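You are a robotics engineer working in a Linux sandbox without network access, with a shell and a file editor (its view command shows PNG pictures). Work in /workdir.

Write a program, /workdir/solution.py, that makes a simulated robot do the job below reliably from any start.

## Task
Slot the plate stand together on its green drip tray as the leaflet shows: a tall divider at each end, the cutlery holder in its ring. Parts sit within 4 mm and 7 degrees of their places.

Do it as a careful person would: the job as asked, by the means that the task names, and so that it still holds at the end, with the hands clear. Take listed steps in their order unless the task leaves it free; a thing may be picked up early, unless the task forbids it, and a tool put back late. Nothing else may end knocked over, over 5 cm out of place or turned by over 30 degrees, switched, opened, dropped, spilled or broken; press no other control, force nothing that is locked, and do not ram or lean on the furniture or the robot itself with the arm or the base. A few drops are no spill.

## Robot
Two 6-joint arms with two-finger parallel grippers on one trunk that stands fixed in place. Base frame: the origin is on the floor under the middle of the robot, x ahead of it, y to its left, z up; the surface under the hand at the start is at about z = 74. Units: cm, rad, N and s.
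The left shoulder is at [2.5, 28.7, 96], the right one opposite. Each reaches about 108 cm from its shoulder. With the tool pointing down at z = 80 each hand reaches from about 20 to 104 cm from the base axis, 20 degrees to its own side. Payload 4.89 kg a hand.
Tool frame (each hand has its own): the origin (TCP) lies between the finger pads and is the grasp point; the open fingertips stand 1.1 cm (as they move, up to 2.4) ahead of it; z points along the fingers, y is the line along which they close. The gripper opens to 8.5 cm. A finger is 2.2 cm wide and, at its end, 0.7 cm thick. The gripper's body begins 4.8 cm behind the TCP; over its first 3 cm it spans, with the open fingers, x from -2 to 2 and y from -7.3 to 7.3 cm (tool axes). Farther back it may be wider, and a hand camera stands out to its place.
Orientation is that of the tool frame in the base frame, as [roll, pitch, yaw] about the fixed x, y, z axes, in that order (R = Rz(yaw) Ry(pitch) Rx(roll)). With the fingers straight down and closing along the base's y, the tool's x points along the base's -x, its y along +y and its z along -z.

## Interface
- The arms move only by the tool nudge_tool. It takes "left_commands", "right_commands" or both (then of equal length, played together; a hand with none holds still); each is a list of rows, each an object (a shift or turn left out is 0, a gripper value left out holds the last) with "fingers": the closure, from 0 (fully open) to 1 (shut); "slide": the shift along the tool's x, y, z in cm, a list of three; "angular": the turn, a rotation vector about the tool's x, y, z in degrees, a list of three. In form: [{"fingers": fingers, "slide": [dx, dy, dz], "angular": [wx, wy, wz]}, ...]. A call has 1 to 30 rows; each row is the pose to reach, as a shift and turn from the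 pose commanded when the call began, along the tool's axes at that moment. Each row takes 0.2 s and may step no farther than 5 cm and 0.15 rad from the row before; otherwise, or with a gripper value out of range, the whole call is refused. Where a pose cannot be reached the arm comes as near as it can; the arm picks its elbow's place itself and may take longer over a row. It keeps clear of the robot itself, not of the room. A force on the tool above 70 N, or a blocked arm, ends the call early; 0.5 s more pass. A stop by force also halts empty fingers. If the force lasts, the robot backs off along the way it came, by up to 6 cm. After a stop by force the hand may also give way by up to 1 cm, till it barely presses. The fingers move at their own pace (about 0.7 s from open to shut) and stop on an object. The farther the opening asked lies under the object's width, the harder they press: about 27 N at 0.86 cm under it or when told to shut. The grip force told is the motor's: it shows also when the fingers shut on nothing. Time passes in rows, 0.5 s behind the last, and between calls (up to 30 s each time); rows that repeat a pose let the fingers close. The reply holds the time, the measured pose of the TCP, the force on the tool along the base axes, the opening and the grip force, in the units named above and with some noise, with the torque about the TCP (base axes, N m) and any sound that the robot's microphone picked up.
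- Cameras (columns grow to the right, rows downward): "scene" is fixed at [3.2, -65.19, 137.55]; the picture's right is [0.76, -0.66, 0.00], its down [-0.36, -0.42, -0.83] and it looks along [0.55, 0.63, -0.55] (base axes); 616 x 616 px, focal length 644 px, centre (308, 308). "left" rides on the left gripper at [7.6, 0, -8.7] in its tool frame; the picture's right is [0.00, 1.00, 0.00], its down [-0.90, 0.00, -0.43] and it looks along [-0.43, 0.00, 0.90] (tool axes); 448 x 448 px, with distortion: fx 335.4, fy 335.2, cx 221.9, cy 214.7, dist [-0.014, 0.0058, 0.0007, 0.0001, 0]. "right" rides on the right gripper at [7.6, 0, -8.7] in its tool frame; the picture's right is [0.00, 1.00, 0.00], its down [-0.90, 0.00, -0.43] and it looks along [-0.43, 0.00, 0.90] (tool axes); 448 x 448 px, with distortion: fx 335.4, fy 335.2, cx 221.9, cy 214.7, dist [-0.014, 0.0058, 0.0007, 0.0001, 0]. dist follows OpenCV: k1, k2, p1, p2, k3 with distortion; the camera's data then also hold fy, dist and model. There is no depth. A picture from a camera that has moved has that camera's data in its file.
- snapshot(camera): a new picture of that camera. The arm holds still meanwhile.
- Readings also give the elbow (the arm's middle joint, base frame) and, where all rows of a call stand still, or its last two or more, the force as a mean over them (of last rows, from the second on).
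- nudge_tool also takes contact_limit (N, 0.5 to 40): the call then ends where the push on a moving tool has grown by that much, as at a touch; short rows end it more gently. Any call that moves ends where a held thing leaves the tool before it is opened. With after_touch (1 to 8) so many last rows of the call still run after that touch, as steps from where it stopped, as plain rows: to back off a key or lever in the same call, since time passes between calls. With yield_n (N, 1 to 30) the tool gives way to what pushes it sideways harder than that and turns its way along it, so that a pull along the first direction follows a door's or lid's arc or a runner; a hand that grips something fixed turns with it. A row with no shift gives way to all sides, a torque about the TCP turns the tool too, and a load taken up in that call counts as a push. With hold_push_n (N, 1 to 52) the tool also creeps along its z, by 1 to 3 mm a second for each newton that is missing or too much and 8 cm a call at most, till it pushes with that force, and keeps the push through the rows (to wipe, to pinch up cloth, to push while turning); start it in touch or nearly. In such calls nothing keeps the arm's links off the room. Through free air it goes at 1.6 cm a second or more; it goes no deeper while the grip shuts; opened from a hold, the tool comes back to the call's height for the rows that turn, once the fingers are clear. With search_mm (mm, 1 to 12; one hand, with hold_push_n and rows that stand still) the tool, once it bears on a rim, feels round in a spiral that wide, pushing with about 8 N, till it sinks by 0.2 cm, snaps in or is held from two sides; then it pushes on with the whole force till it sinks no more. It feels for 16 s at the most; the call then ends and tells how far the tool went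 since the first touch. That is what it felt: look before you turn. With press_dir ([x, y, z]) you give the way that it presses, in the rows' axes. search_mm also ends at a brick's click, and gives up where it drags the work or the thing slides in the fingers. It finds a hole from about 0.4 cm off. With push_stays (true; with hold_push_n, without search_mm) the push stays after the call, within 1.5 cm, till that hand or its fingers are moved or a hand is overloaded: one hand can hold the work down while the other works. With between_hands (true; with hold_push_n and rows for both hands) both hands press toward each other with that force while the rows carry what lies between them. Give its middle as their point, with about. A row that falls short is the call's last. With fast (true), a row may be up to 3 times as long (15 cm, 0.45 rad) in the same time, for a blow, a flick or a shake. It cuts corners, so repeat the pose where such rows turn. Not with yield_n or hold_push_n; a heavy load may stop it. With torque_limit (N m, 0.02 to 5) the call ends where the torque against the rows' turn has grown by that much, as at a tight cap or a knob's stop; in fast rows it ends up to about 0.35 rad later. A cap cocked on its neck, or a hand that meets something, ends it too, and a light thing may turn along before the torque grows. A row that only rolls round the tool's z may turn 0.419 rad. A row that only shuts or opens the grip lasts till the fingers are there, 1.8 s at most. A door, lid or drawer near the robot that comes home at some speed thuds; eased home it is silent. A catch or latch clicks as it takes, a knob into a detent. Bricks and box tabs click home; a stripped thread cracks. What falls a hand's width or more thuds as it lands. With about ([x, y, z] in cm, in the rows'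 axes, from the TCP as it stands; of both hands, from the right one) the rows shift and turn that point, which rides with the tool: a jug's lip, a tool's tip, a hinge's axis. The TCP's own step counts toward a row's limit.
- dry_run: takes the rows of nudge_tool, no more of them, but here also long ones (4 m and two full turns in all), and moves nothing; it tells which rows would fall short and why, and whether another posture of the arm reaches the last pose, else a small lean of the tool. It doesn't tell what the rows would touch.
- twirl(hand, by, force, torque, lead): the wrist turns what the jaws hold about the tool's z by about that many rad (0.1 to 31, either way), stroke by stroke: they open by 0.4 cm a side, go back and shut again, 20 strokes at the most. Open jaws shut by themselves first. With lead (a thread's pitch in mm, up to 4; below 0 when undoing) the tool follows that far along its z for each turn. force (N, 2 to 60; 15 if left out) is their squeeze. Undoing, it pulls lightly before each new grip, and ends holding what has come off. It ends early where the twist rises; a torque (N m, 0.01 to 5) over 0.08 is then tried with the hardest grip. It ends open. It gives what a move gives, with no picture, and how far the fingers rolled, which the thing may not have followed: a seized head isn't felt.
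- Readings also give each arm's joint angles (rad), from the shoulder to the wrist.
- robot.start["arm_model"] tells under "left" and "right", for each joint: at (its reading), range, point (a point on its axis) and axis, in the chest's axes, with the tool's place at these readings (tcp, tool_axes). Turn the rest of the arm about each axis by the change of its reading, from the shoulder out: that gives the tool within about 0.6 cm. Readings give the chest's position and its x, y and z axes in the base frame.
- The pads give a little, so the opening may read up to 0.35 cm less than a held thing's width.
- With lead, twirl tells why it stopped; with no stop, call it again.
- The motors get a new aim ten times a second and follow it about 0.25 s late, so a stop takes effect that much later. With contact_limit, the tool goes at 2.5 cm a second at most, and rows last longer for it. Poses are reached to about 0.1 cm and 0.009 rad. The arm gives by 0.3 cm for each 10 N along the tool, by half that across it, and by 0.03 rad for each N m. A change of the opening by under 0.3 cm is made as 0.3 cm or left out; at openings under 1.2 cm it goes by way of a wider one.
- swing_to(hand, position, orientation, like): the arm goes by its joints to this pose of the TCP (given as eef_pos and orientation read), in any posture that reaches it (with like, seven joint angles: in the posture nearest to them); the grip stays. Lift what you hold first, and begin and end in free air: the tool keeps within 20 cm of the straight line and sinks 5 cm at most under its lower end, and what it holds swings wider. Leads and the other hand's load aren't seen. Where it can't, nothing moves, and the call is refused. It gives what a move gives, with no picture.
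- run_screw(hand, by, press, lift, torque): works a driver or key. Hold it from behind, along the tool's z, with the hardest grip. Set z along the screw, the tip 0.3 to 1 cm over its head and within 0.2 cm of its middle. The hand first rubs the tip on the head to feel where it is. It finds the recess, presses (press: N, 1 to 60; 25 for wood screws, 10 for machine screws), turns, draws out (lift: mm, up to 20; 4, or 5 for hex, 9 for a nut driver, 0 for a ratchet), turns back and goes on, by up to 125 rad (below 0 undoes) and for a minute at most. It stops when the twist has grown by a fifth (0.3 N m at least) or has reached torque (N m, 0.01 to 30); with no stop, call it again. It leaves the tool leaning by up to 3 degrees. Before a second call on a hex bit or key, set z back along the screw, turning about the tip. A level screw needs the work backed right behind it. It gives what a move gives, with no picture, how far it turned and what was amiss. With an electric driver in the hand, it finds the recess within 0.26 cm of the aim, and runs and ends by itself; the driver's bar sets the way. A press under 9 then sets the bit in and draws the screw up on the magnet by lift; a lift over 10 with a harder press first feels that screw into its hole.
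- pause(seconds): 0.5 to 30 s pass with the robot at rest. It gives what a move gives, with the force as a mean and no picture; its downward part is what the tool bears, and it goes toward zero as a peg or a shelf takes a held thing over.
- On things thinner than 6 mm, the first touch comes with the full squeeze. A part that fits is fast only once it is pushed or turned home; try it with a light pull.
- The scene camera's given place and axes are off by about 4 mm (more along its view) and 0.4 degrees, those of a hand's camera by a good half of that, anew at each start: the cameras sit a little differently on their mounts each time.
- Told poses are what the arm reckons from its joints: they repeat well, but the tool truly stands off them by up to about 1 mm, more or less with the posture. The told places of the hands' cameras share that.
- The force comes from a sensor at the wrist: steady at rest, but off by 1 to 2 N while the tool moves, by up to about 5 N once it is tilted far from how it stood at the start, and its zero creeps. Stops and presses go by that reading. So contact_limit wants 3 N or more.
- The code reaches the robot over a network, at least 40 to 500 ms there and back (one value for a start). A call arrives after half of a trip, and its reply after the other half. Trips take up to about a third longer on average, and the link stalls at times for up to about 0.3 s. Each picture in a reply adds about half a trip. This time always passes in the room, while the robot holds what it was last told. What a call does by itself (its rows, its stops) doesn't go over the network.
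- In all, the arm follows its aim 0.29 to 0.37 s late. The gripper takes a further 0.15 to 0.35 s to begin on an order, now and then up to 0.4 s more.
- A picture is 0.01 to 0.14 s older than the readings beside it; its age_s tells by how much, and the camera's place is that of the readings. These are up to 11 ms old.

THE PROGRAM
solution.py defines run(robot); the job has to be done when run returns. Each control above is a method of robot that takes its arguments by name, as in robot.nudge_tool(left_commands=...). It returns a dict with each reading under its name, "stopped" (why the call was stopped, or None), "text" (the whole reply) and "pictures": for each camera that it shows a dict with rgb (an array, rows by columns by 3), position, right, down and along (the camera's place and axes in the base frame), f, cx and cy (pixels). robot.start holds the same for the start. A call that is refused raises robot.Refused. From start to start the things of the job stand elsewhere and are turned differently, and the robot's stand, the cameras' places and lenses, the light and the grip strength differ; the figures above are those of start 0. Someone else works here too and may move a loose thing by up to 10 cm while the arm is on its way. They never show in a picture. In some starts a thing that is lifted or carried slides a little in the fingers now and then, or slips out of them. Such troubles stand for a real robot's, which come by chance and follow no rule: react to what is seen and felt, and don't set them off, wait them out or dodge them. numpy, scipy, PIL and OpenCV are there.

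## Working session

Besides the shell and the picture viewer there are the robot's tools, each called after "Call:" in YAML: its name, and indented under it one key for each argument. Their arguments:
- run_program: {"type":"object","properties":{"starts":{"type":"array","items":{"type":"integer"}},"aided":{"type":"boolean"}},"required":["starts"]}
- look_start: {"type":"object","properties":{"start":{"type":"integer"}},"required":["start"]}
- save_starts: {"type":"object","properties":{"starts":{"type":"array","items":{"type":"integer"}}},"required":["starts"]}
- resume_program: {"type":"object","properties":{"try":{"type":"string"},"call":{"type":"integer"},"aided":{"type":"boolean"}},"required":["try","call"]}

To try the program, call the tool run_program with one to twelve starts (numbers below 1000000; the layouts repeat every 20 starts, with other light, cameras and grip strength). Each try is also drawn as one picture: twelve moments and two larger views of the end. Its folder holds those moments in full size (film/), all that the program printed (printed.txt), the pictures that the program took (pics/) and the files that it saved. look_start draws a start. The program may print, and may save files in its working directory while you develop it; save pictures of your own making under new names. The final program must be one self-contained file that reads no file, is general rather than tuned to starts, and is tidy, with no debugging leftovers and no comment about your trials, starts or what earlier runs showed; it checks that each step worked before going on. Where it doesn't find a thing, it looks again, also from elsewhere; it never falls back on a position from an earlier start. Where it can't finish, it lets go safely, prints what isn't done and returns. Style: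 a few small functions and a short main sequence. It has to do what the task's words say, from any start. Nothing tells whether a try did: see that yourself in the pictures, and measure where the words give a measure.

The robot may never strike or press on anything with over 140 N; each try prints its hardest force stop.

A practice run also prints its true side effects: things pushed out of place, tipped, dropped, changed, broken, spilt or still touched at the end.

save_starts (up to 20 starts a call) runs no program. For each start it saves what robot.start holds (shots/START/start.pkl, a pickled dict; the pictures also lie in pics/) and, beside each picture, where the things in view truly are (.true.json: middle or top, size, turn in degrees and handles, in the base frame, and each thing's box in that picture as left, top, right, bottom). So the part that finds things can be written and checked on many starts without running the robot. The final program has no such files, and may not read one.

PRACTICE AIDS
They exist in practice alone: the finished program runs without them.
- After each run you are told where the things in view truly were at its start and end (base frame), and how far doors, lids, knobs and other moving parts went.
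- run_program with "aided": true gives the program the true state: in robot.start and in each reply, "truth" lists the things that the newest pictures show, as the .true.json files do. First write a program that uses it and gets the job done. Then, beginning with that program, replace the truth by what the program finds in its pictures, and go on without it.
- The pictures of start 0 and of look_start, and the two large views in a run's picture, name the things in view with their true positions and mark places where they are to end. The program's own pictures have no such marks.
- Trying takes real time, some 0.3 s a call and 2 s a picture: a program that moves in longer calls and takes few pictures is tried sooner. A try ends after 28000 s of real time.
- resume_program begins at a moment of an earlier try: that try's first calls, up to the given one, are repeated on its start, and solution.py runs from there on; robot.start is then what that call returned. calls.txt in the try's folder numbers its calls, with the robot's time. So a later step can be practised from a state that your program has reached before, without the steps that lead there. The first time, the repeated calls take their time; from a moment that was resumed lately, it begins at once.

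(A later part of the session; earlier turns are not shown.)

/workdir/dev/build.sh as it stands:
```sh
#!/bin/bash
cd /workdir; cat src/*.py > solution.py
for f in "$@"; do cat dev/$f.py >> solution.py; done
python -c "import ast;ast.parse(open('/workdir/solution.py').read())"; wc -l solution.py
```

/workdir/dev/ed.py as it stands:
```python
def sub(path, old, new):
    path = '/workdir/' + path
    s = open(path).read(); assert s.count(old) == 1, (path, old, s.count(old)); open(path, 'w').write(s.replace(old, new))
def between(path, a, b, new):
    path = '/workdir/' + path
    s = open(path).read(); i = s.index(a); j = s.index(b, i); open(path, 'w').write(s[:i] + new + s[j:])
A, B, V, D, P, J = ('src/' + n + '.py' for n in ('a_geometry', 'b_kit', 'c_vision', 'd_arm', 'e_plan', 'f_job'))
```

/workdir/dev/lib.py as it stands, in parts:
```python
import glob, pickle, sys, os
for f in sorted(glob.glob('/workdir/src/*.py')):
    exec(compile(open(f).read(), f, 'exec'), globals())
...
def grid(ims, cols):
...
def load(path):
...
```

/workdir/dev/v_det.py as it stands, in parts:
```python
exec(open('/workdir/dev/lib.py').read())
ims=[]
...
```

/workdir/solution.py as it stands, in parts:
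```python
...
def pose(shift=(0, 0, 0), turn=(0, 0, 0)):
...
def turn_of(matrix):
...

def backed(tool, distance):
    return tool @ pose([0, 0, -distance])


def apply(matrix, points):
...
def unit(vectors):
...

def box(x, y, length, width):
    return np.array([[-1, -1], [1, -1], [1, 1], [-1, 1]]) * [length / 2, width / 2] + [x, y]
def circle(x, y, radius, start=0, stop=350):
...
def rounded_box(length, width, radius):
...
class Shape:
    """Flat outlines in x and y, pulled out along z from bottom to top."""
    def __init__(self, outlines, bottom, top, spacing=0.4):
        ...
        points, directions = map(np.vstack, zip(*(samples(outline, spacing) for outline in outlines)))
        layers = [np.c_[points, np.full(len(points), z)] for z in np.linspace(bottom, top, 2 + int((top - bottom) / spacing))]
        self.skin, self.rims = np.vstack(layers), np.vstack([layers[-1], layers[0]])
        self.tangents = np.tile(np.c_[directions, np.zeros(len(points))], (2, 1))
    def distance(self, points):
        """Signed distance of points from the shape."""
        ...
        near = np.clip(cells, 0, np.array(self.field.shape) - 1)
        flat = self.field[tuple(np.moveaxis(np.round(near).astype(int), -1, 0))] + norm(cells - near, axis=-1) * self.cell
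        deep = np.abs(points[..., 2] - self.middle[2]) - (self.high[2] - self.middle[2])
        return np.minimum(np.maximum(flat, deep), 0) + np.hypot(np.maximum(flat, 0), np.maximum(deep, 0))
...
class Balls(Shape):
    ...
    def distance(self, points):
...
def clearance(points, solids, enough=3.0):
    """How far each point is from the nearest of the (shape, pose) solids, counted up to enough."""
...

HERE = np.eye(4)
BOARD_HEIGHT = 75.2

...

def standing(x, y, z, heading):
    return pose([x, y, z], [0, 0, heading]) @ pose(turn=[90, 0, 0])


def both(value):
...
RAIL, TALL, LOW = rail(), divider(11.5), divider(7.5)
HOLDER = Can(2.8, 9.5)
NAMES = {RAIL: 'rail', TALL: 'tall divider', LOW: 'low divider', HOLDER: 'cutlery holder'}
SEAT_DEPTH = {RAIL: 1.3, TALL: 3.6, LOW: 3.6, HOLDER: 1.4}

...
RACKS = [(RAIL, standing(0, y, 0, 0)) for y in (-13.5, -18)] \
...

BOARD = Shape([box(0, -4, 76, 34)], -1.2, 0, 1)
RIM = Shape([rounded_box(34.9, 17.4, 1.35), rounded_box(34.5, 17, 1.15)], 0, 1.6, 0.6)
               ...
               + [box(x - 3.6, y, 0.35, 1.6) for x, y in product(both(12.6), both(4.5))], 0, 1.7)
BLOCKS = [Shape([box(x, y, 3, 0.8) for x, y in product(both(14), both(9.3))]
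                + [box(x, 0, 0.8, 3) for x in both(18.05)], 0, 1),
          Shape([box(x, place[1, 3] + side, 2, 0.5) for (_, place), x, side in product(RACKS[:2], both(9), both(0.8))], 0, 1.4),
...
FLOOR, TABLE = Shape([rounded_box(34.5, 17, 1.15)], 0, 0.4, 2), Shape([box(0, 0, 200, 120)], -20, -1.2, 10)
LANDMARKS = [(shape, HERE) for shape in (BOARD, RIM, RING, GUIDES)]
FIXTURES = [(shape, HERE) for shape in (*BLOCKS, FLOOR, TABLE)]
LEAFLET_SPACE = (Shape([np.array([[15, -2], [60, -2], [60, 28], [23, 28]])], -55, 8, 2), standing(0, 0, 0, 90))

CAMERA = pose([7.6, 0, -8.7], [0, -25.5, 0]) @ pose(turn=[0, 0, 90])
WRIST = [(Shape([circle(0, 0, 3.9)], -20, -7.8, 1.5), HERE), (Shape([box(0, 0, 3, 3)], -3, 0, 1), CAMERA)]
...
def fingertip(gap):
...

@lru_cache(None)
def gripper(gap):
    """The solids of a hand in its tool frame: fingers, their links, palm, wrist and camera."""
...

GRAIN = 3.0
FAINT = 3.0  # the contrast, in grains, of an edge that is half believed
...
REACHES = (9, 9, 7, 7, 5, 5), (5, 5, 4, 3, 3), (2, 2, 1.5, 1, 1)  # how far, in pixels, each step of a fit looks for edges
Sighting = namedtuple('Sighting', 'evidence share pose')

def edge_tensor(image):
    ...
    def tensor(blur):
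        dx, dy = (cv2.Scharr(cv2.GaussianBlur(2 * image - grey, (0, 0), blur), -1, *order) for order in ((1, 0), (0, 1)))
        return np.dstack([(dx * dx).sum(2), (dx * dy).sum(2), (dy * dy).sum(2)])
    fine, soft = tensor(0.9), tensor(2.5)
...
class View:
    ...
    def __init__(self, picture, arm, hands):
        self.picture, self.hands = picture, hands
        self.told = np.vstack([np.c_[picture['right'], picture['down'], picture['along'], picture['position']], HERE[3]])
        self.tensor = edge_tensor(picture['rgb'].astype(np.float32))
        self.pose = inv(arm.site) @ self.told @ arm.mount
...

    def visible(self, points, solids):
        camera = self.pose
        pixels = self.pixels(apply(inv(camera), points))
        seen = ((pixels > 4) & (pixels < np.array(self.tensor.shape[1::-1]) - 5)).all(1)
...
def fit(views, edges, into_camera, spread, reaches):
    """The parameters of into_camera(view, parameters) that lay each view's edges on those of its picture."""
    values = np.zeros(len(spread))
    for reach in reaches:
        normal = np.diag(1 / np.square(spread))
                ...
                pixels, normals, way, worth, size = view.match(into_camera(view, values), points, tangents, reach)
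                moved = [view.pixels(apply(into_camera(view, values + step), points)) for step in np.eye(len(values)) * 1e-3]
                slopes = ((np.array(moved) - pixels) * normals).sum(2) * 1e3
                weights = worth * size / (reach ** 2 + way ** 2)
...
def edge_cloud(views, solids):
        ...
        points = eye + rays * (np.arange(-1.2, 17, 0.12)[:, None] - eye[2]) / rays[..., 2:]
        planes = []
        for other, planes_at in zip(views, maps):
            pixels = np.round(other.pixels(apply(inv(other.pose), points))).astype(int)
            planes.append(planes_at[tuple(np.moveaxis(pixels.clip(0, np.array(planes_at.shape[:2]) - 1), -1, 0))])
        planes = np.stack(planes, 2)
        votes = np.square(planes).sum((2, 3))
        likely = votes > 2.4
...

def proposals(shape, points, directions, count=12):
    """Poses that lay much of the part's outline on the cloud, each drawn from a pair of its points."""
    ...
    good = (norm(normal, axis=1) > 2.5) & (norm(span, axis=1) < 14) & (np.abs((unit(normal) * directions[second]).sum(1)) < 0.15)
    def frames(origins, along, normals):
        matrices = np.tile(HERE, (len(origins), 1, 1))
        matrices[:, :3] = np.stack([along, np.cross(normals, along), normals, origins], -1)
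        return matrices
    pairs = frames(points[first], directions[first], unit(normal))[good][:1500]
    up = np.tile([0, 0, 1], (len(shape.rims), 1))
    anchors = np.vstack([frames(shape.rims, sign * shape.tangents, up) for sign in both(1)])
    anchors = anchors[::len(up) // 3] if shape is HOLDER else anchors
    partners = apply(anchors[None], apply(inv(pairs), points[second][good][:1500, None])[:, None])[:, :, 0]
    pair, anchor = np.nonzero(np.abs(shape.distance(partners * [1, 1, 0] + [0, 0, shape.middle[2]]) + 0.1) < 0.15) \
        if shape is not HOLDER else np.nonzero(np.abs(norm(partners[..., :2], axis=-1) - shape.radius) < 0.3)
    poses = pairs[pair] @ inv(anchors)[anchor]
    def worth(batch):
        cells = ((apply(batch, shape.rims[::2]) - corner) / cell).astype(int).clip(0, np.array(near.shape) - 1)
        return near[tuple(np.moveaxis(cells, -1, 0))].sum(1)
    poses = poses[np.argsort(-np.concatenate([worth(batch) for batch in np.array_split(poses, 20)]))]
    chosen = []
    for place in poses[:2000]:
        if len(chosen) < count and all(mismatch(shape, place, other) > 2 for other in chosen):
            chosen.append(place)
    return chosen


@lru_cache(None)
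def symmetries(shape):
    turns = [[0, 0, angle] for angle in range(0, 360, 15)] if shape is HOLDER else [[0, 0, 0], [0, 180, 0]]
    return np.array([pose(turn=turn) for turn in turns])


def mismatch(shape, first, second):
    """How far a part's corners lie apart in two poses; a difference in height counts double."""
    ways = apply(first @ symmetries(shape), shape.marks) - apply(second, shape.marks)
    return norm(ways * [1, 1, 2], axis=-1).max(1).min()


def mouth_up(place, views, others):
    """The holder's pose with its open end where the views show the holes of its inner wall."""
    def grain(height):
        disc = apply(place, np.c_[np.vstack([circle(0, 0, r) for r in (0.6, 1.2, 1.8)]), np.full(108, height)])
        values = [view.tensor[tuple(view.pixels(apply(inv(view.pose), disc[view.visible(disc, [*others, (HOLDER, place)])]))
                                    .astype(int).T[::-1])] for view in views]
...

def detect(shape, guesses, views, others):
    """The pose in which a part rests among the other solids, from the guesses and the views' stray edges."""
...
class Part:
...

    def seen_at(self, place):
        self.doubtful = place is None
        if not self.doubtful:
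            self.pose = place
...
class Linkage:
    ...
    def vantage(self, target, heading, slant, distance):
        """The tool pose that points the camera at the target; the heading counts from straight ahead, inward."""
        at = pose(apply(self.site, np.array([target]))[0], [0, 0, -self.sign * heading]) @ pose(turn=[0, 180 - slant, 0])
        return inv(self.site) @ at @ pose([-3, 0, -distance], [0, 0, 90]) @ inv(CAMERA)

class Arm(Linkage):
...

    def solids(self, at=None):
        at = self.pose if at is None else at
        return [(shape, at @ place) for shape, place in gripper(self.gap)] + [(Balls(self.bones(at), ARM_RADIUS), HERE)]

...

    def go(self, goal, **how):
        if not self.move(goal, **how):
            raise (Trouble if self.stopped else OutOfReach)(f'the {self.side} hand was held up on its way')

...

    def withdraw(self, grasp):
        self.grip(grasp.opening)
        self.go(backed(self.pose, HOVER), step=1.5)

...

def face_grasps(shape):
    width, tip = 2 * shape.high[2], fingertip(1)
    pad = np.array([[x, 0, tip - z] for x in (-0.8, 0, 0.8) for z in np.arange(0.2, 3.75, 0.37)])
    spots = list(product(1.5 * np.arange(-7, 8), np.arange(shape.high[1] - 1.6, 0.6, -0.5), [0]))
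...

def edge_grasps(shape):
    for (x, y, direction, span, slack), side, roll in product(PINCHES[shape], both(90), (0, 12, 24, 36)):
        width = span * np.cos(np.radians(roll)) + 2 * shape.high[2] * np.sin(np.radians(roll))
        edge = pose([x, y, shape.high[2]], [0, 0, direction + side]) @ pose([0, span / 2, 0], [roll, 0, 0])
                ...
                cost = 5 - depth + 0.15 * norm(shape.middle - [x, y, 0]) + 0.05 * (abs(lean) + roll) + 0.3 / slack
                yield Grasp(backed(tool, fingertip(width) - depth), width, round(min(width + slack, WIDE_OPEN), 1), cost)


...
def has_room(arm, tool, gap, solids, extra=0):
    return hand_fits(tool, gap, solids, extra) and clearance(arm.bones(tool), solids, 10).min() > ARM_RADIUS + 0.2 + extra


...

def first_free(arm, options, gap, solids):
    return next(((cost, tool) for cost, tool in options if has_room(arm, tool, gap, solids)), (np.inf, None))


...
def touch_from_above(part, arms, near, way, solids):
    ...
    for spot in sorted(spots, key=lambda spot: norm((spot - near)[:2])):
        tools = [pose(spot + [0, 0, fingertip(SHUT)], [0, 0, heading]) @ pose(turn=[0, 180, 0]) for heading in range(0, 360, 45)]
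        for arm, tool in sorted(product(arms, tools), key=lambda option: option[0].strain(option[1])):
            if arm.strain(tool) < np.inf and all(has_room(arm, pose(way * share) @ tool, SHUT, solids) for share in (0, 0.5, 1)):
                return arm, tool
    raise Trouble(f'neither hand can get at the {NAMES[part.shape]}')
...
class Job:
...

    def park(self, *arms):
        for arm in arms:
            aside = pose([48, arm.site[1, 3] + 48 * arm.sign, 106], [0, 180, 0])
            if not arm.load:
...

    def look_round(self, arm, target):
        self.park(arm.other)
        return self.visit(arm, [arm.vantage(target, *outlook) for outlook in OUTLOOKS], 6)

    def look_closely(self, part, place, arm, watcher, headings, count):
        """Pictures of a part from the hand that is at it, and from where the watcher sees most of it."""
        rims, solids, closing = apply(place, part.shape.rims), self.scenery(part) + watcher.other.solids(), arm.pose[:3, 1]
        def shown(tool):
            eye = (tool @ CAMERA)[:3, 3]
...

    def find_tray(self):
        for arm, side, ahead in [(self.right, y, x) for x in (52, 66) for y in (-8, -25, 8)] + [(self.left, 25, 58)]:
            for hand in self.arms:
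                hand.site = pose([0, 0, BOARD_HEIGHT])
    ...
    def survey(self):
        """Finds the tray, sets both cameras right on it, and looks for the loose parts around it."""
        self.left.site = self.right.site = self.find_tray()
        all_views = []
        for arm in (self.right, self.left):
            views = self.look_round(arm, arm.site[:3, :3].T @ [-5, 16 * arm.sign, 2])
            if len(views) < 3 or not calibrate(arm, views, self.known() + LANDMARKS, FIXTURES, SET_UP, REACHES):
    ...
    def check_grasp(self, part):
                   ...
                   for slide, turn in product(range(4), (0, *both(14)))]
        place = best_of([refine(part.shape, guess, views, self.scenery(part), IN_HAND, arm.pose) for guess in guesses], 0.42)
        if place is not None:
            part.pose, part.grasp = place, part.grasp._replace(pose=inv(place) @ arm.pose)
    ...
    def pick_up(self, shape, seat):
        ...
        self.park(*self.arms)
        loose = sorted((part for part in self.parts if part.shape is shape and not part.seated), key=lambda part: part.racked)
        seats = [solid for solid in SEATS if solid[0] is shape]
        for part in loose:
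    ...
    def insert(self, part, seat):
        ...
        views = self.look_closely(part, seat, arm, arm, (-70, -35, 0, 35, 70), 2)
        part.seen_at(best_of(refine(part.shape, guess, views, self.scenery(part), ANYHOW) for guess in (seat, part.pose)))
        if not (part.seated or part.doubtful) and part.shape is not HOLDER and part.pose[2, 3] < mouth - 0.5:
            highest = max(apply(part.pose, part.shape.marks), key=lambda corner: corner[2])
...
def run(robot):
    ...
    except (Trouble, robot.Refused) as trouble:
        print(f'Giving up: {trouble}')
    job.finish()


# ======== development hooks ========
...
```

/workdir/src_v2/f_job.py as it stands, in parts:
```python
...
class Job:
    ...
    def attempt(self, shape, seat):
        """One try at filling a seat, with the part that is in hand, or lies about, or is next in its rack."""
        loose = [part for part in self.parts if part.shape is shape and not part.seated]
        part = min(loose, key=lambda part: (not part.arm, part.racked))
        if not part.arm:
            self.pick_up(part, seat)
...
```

```bash
cd /workdir; cat > /tmp/e.py <<'EOF'
exec(open('/workdir/dev/ed.py').read())
# geometry
sub(A, '''        layers = [np.c_[points, np.full(len(points), z)] for z in np.linspace(bottom, top, 2 + int((top - bottom) / spacing))]
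''', '''        heights = np.linspace(bottom, top, 2 + int((top - bottom) / spacing))
        layers = [np.c_[points, np.full(len(points), z)] for z in heights]
''')
sub(A, '''        flat = self.field[tuple(np.moveaxis(np.round(near).astype(int), -1, 0))] + norm(cells - near, axis=-1) * self.cell
''', '''        flat = lookup(self.field, np.round(near)) + norm(cells - near, axis=-1) * self.cell
''')
sub(A, '''def box(x, y, length, width):''', '''def lookup(grid, cells):
    """A grid's entries at an array of cells; cells outside it take the nearest."""
    cells = cells.astype(int).clip(0, np.array(grid.shape[:cells.shape[-1]]) - 1)
    return grid[tuple(np.moveaxis(cells, -1, 0))]


def box(x, y, length, width):''')
sub(A, '''def backed(tool, distance):
''', '''def backed(tool, distance):
    """A tool pose, drawn back along its fingers."""
''')
# kit
sub(B, '''def standing(x, y, z, heading):
''', '''def standing(x, y, z, heading):
    """The pose of a plate that stands on its lower edge."""
''')
between(B, "BLOCKS = [Shape", "LANDMARKS =", '''STOPS = Shape([box(x, y, 3, 0.8) for x, y in product(both(14), both(9.3))]
              + [box(x, 0, 0.8, 3) for x in both(18.05)], 0, 1)
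RAIL_RACK = Shape([box(x, place[1, 3] + side, 2, 0.5)
                   for (_, place), x, side in product(RACKS[:2], both(9), both(0.8))], 0, 1.4)
DIVIDER_RACK = Shape([box(place[0, 3] + side, place[1, 3], 0.45, 2)
                      for (_, place), side in product(RACKS[2:], both(0.68))], 0, 2.6)
FLOOR = Shape([rounded_box(34.5, 17, 1.15)], 0, 0.4, 2)
TABLE = Shape([box(0, 0, 200, 120)], -20, -1.2, 10)
''')
sub(B, "for shape in (*BLOCKS, FLOOR, TABLE)]", "for shape in (STOPS, RAIL_RACK, DIVIDER_RACK, FLOOR, TABLE)]")
sub(B, "BOARD = Shape([box(0, -4", "# The tray and the board that it lies on. The landmarks are what the cameras take their bearings from.\nBOARD = Shape([box(0, -4")
sub(B, "CAMERA = pose(", "# What a hand carries, in its tool frame.\nCAMERA = pose(")
sub(B, "SEAT_DEPTH = {RAIL: 1.3, TALL: 3.6, LOW: 3.6, HOLDER: 1.4}", "SEAT_DEPTH = {RAIL: 1.3, TALL: 3.6, LOW: 3.6, HOLDER: 1.4}  # how far a part sinks from the mouth of its seat")
# vision
between(V, "GRAIN = 3.0", "Sighting =", '''GRAIN = 3.0  # the least noise that a picture is taken to have
FAINT = 3.0  # the contrast, in grains, of an edge that is half believed
CLEAR = 4.0  # and of one that is believed without a model behind it
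REACHES = (9, 9, 7, 7, 5, 5), (5, 5, 4, 3, 3), (2, 2, 1.5, 1, 1)  # how many pixels off each step of a fit looks

# How far a part's guessed pose may be off, in shift and turn.
ANYHOW = [1, 1, 1, 10, 10, 10]
SLID = [1, 1, 0.02, 0.1, 0.1, 3]
IN_HAND = [0.5, 0.03, 1, 0.3, 10, 0.3]

# The same for the tray, followed by a camera's seat on its hand.
SET_UP = [1, 1, 0.1, 0.01, 0.01, 2, 0.2, 0.2, 0.5, 0.1, 0.1, 0.1]
NUDGED = [0.2, 0.2, 1e-4, 1e-4, 1e-4, 0.03] + [1e-4] * 6

''')
sub(V, '''        dx, dy = (cv2.Scharr(cv2.GaussianBlur(2 * image - grey, (0, 0), blur), -1, *order) for order in ((1, 0), (0, 1)))
''', '''        smooth = cv2.GaussianBlur(2 * image - grey, (0, 0), blur)
        dx, dy = cv2.Scharr(smooth, -1, 1, 0), cv2.Scharr(smooth, -1, 0, 1)
''')
sub(V, '''        self.told = np.vstack([np.c_[picture['right'], picture['down'], picture['along'], picture['position']], HERE[3]])
''', '''        self.told = np.vstack([np.transpose([picture[key] for key in ('right', 'down', 'along', 'position')]), HERE[3]])
''')
sub(V, '''    def visible(self, points, solids):
''', '''    def visible(self, points, solids):
        """Which points lie within the picture, hidden neither by the solids nor by the hands."""
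''')
sub(V, '''                moved = [view.pixels(apply(into_camera(view, values + step), points)) for step in np.eye(len(values)) * 1e-3]
''', '''                moved = [view.pixels(apply(into_camera(view, values + step), points)) for step in steps]
''')
sub(V, "    values = np.zeros(len(spread))\n", "    values, steps = np.zeros(len(spread)), np.eye(len(spread)) * 1e-3\n")
sub(V, '''        planes = []
        for other, planes_at in zip(views, maps):
            pixels = np.round(other.pixels(apply(inv(other.pose), points))).astype(int)
            planes.append(planes_at[tuple(np.moveaxis(pixels.clip(0, np.array(planes_at.shape[:2]) - 1), -1, 0))])
        planes = np.stack(planes, 2)
''', '''        planes = np.stack([lookup(planes_at, np.round(other.pixels(apply(inv(other.pose), points))))
                           for other, planes_at in zip(views, maps)], 2)
''')
between(V, "def proposals(", "@lru_cache(None)\ndef symmetries", '''def frames(origins, along, normals):
    """Poses with the given origins, x axes and z axes."""
    matrices = np.tile(HERE, (len(origins), 1, 1))
    matrices[:, :3] = np.stack([along, np.cross(normals, along), normals, origins], -1)
    return matrices


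def poses_through_pairs(shape, points, directions):
    """Poses in which the part's outline runs through a random pair of the edge points."""
    first, second = np.random.default_rng(0).integers(len(points), size=(2, 30000))
    span = points[second] - points[first]
    normal = np.cross(directions[first], span)
    in_plane = np.abs((unit(normal) * directions[second]).sum(1)) < 0.15
    good = np.flatnonzero(in_plane & (norm(normal, axis=1) > 2.5) & (norm(span, axis=1) < 14))[:1500]
    pairs = frames(points[first], directions[first], unit(normal))[good]
    up = np.tile([0, 0, 1], (len(shape.rims), 1))
    anchors = np.vstack([frames(shape.rims, sign * shape.tangents, up) for sign in both(1)])
    anchors = anchors[::len(up) // 3] if shape is HOLDER else anchors
    partners = apply(anchors[None], apply(inv(pairs), points[second[good], None])[:, None])[:, :, 0]
    if shape is HOLDER:
        pair, anchor = np.nonzero(np.abs(norm(partners[..., :2], axis=-1) - shape.radius) < 0.3)
    else:
        pair, anchor = np.nonzero(np.abs(shape.distance(partners * [1, 1, 0]) + 0.1) < 0.15)
    return pairs[pair] @ inv(anchors)[anchor]


def proposals(shape, points, directions, count=12):
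    """A few distinct poses that lay much of the part's outline on the edge points."""
    if len(points) < 20:
        return []
    corner, cell = np.array([-62, -37, -3]), 0.25
    near = np.zeros((496, 296, 88), np.float32)
    near[tuple(((points - corner) / cell).astype(int).T)] = 1
    near = ndimage.gaussian_filter(ndimage.maximum_filter(near, 2), 1).clip(max=0.3)
    poses = poses_through_pairs(shape, points, directions)
    worth = [lookup(near, (apply(batch, shape.rims[::2]) - corner) / cell).sum(1) for batch in np.array_split(poses, 20)]
    chosen = []
    for place in poses[np.argsort(-np.concatenate(worth))[:2000]]:
        if len(chosen) < count and all(mismatch(shape, place, other) > 2 for other in chosen):
            chosen.append(place)
    return chosen


''')
sub(V, "for batch in np.array_split(poses, 20)]\n    chosen", "for batch in batches]\n    chosen")
sub(V, "    worth = [lookup(near,", "    batches = np.array_split(poses, 20)\n    worth = [lookup(near,")
sub(V, '''def symmetries(shape):
''', '''def symmetries(shape):
    """The turns that leave a part as it is."""
''')
between(V, "    def grain(height):", "def detect(", '''    def roughness(height):
        disc = apply(place, np.c_[np.vstack([circle(0, 0, r) for r in (0.6, 1.2, 1.8)]), np.full(108, height)])
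        values = []
        for view in views:
            shown = disc[view.visible(disc, [*others, (HOLDER, place)])]
            values += list(lookup(view.tensor, view.pixels(apply(inv(view.pose), shown))[:, ::-1]) @ [1, 0, 1])
        return np.mean(np.greater(values, FAINT ** 2)) if len(values) > 50 else 0.25
    return place if roughness(9.6) > roughness(-0.1) else place @ pose([0, 0, 9.5], [180, 0, 0])


''')
# arm
sub(D, '''        at = pose(apply(self.site, np.array([target]))[0], [0, 0, -self.sign * heading]) @ pose(turn=[0, 180 - slant, 0])
''', '''        at = pose(self.site[:3] @ [*target, 1], [0, 0, -self.sign * heading]) @ pose(turn=[0, 180 - slant, 0])
''')
sub(D, '''    def seen_at(self, place):
''', '''    def seen_at(self, place):
        """Notes where a look found the part; None if it didn't."""
''')
sub(D, '''    def solids(self, at=None):
''', '''    def solids(self, at=None):
        """The hand and the arm as they are, or as they would be at a tool pose."""
''')
sub(D, '''    def go(self, goal, **how):
''', '''    def go(self, goal, **how):
        """Like move, but raises if the hand doesn't get there."""
''')
sub(D, '''    def withdraw(self, grasp):
''', '''    def withdraw(self, grasp):
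        """Opens the fingers and draws them back."""
''')
# plan
sub(P, '''def face_grasps(shape):
''', '''def face_grasps(shape):
    """Grasps by the two faces of a plate, from all round it."""
''')
sub(P, '''def edge_grasps(shape):
''', '''def edge_grasps(shape):
    """Grasps by two edges of a plate, for when it lies flat."""
''')
sub(P, '''                yield Grasp(backed(tool, fingertip(width) - depth), width, round(min(width + slack, WIDE_OPEN), 1), cost)
''', '''                opening = round(min(width + slack, WIDE_OPEN), 1)
                yield Grasp(backed(tool, fingertip(width) - depth), width, opening, cost)
''')
sub(P, '''    return hand_fits(tool, gap, solids, extra) and clearance(arm.bones(tool), solids, 10).min() > ARM_RADIUS + 0.2 + extra
''', '''    """Whether both hand and arm stay clear of the solids at a tool pose."""
    return hand_fits(tool, gap, solids, extra) \\
        and clearance(arm.bones(tool), solids, 10).min() > ARM_RADIUS + 0.2 + extra
''')
sub(P, '''def first_free(arm, options, gap, solids):
''', '''def first_free(arm, options, gap, solids):
    """The first of the (cost, tool pose) options at which the arm has room."""
''')
sub(P, '''        tools = [pose(spot + [0, 0, fingertip(SHUT)], [0, 0, heading]) @ pose(turn=[0, 180, 0]) for heading in range(0, 360, 45)]
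        for arm, tool in sorted(product(arms, tools), key=lambda option: option[0].strain(option[1])):
            if arm.strain(tool) < np.inf and all(has_room(arm, pose(way * share) @ tool, SHUT, solids) for share in (0, 0.5, 1)):
''', '''        tools = [backed(pose(spot, [0, 0, heading]) @ DOWN, fingertip(SHUT)) for heading in range(0, 360, 45)]
        for arm, tool in sorted(product(arms, tools), key=lambda option: option[0].strain(option[1])):
            stops = [pose(way * share) @ tool for share in (0, 0.5, 1)]
            if arm.strain(tool) < np.inf and all(has_room(arm, stop, SHUT, solids) for stop in stops):
''')
sub(B, "HERE = np.eye(4)\n", "HERE, DOWN = pose(), pose(turn=[0, 180, 0])\n")
# job
sub(J, '''        rims, solids, closing = apply(place, part.shape.rims), self.scenery(part) + watcher.other.solids(), arm.pose[:3, 1]
''', '''        rims, closing = apply(place, part.shape.rims), arm.pose[:3, 1]
        solids = self.scenery(part) + watcher.other.solids()
''')
sub(J, '''        place = best_of([refine(part.shape, guess, views, self.scenery(part), IN_HAND, arm.pose) for guess in guesses], 0.42)
''', '''        others = self.scenery(part)
        place = best_of([refine(part.shape, guess, views, others, IN_HAND, arm.pose) for guess in guesses], 0.42)
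''')
sub(J, '''        loose = sorted((part for part in self.parts if part.shape is shape and not part.seated), key=lambda part: part.racked)
''', '''        loose = [part for part in self.parts if part.shape is shape and not part.seated]
        loose.sort(key=lambda part: part.racked)
''')
sub(J, '''        part.seen_at(best_of(refine(part.shape, guess, views, self.scenery(part), ANYHOW) for guess in (seat, part.pose)))
''', '''        others = self.scenery(part)
        part.seen_at(best_of(refine(part.shape, guess, views, others, ANYHOW) for guess in (seat, part.pose)))
''')
sub(J, '''        self.left.site = self.right.site = self.find_tray()
        all_views = []
        for arm in (self.right, self.left):
''', '''        self.right.site, all_views = self.find_tray(), []
        for arm in (self.right, self.left):
            self.left.site = self.right.site
''')
sub(J, '''    def find_tray(self):
''', '''    def find_tray(self):
        """The tray's rough pose in the base frame, looked for from one place after another."""
''')
sub(J, '''    def park(self, *arms):
''', '''    def park(self, *arms):
        """Takes empty hands out of the way, each to its own side."""
''')
sub(J, '''    def look_round(self, arm, target):
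''', '''    def look_round(self, arm, target):
        """Pictures of a spot from several sides."""
''')
sub(J, '''        print(f'Giving up: {trouble}')
    job.finish()
''', '''        print(f'Giving up: {trouble}')
    finally:
        job.finish()
''')
EOF
python /tmp/e.py; dev/build.sh; awk 'length > 120 {print FILENAME":"FNR": "length}' src/*.py; grep -n -B3 "^# -----" solution.py
```

```text
1230 solution.py
16-from scipy.spatial import KDTree
17-from scipy.spatial.transform import Rotation
18-
19:# ---------------------------------------------------------------- geometry
--
175-    return room
176-
177-
178:# ---------------------------------------------------------------- the kit and the hands
--
266-    return np.vstack(pieces), np.repeat([0.14, 0.4, 1, 1], [len(piece) for piece in pieces])
267-
268-
269:# ---------------------------------------------------------------- seeing
--
580-    return mouth_up(place, views, others) if shape is HOLDER and place is not None else place
581-
582-
583:# ---------------------------------------------------------------- moving
--
768-        self.aim = self.told
769-
770-
771:# ---------------------------------------------------------------- choosing grasps and ways
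--
924-    raise OutOfReach(f'the {arm.side} hand found no clear way')
925-
926-
927:# ---------------------------------------------------------------- the job
```

```bash
cd /workdir; cat > /tmp/reg.py <<'EOF'
import sys
src = open('/workdir/dev/lib.py').read().replace('/workdir/src/', '/workdir/%s/' % sys.argv[1])
exec(src)
import time
for f in sorted(glob.glob('/workdir/runs/019_*/detect_*.pkl'))[::3]:
    shape, guesses, views, others, result = load(f)
    t = time.process_time(); r = detect(shape, guesses, views, others)
    print(f[-24:], NAMES[shape], None if r is None else (r[:3, 3], turn_of(r).round()))
for s in NAMES: print(len(grasps(s)))
EOF
(python /tmp/reg.py src_v3 > /tmp/r_old.txt 2>&1 &  python /tmp/reg.py src > /tmp/r_new.txt 2>&1; wait); diff /tmp/r_old.txt /tmp/r_new.txt && echo same; wc -l /tmp/r_new.txt; tail -8 /tmp/r_new.txt
cat > /tmp/unused.py <<'EOF'
import ast, collections, re
s = open('/workdir/solution.py').read()
t = ast.parse(s)
loads = collections.Counter()
for n in ast.walk(t):
    if isinstance(n, ast.Name) and isinstance(n.ctx, ast.Load): loads[n.id] += 1
    if isinstance(n, ast.Attribute) and isinstance(n.ctx, ast.Load): loads[n.attr] += 1
for n in ast.walk(t):
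    if isinstance(n, (ast.FunctionDef, ast.ClassDef)) and not loads[n.name]: print('unused def', n.name)
    if isinstance(n, ast.alias) and not loads[(n.asname or n.name)]: print('unused import', n.name)
    if isinstance(n, ast.Name) and isinstance(n.ctx, ast.Store) and not loads[n.id] and n.id != '_': print('unused name', n.id, n.lineno)
    if isinstance(n, ast.Attribute) and isinstance(n.ctx, ast.Store) and not loads[n.attr]: print('unused attr', n.attr, n.lineno)
    if isinstance(n, ast.FunctionDef):
        used = {m.id for m in ast.walk(n) if isinstance(m, ast.Name) and isinstance(m.ctx, ast.Load)}
        for a in n.args.args:
            if a.arg not in used and a.arg != 'self': print('unused arg', n.name, a.arg)
        for m in ast.walk(n):
            if isinstance(m, ast.Name) and isinstance(m.ctx, ast.Store) and m.id not in used and m.id != '_': print('unused local', n.name, m.id)
EOF
python /tmp/unused.py
```

```text
same
22 /tmp/r_new.txt
_start32/detect_0334.pkl low divider (array([-15.9 ,  -4.53,   2.72]), array([-125.,  118.,   10.]))
_start32/detect_0397.pkl low divider (array([-15.9 ,  -4.54,   2.71]), array([ 7., -9., 93.]))
_start35/detect_0118.pkl rail (array([-3.61, -4.38,  0.38]), array([90.,  0., -0.]))
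_start35/detect_0394.pkl low divider (array([-30.27,  -1.65,   3.04]), array([ -0.,   0., -90.]))
2508
1474
1762
51
unused arg edges eye
```

```bash
cd /workdir; dev/build.sh; cp solution.py solution_v4_clean.py; dev/build.sh hooks
```

```text
1230 solution.py
1328 solution.py
```

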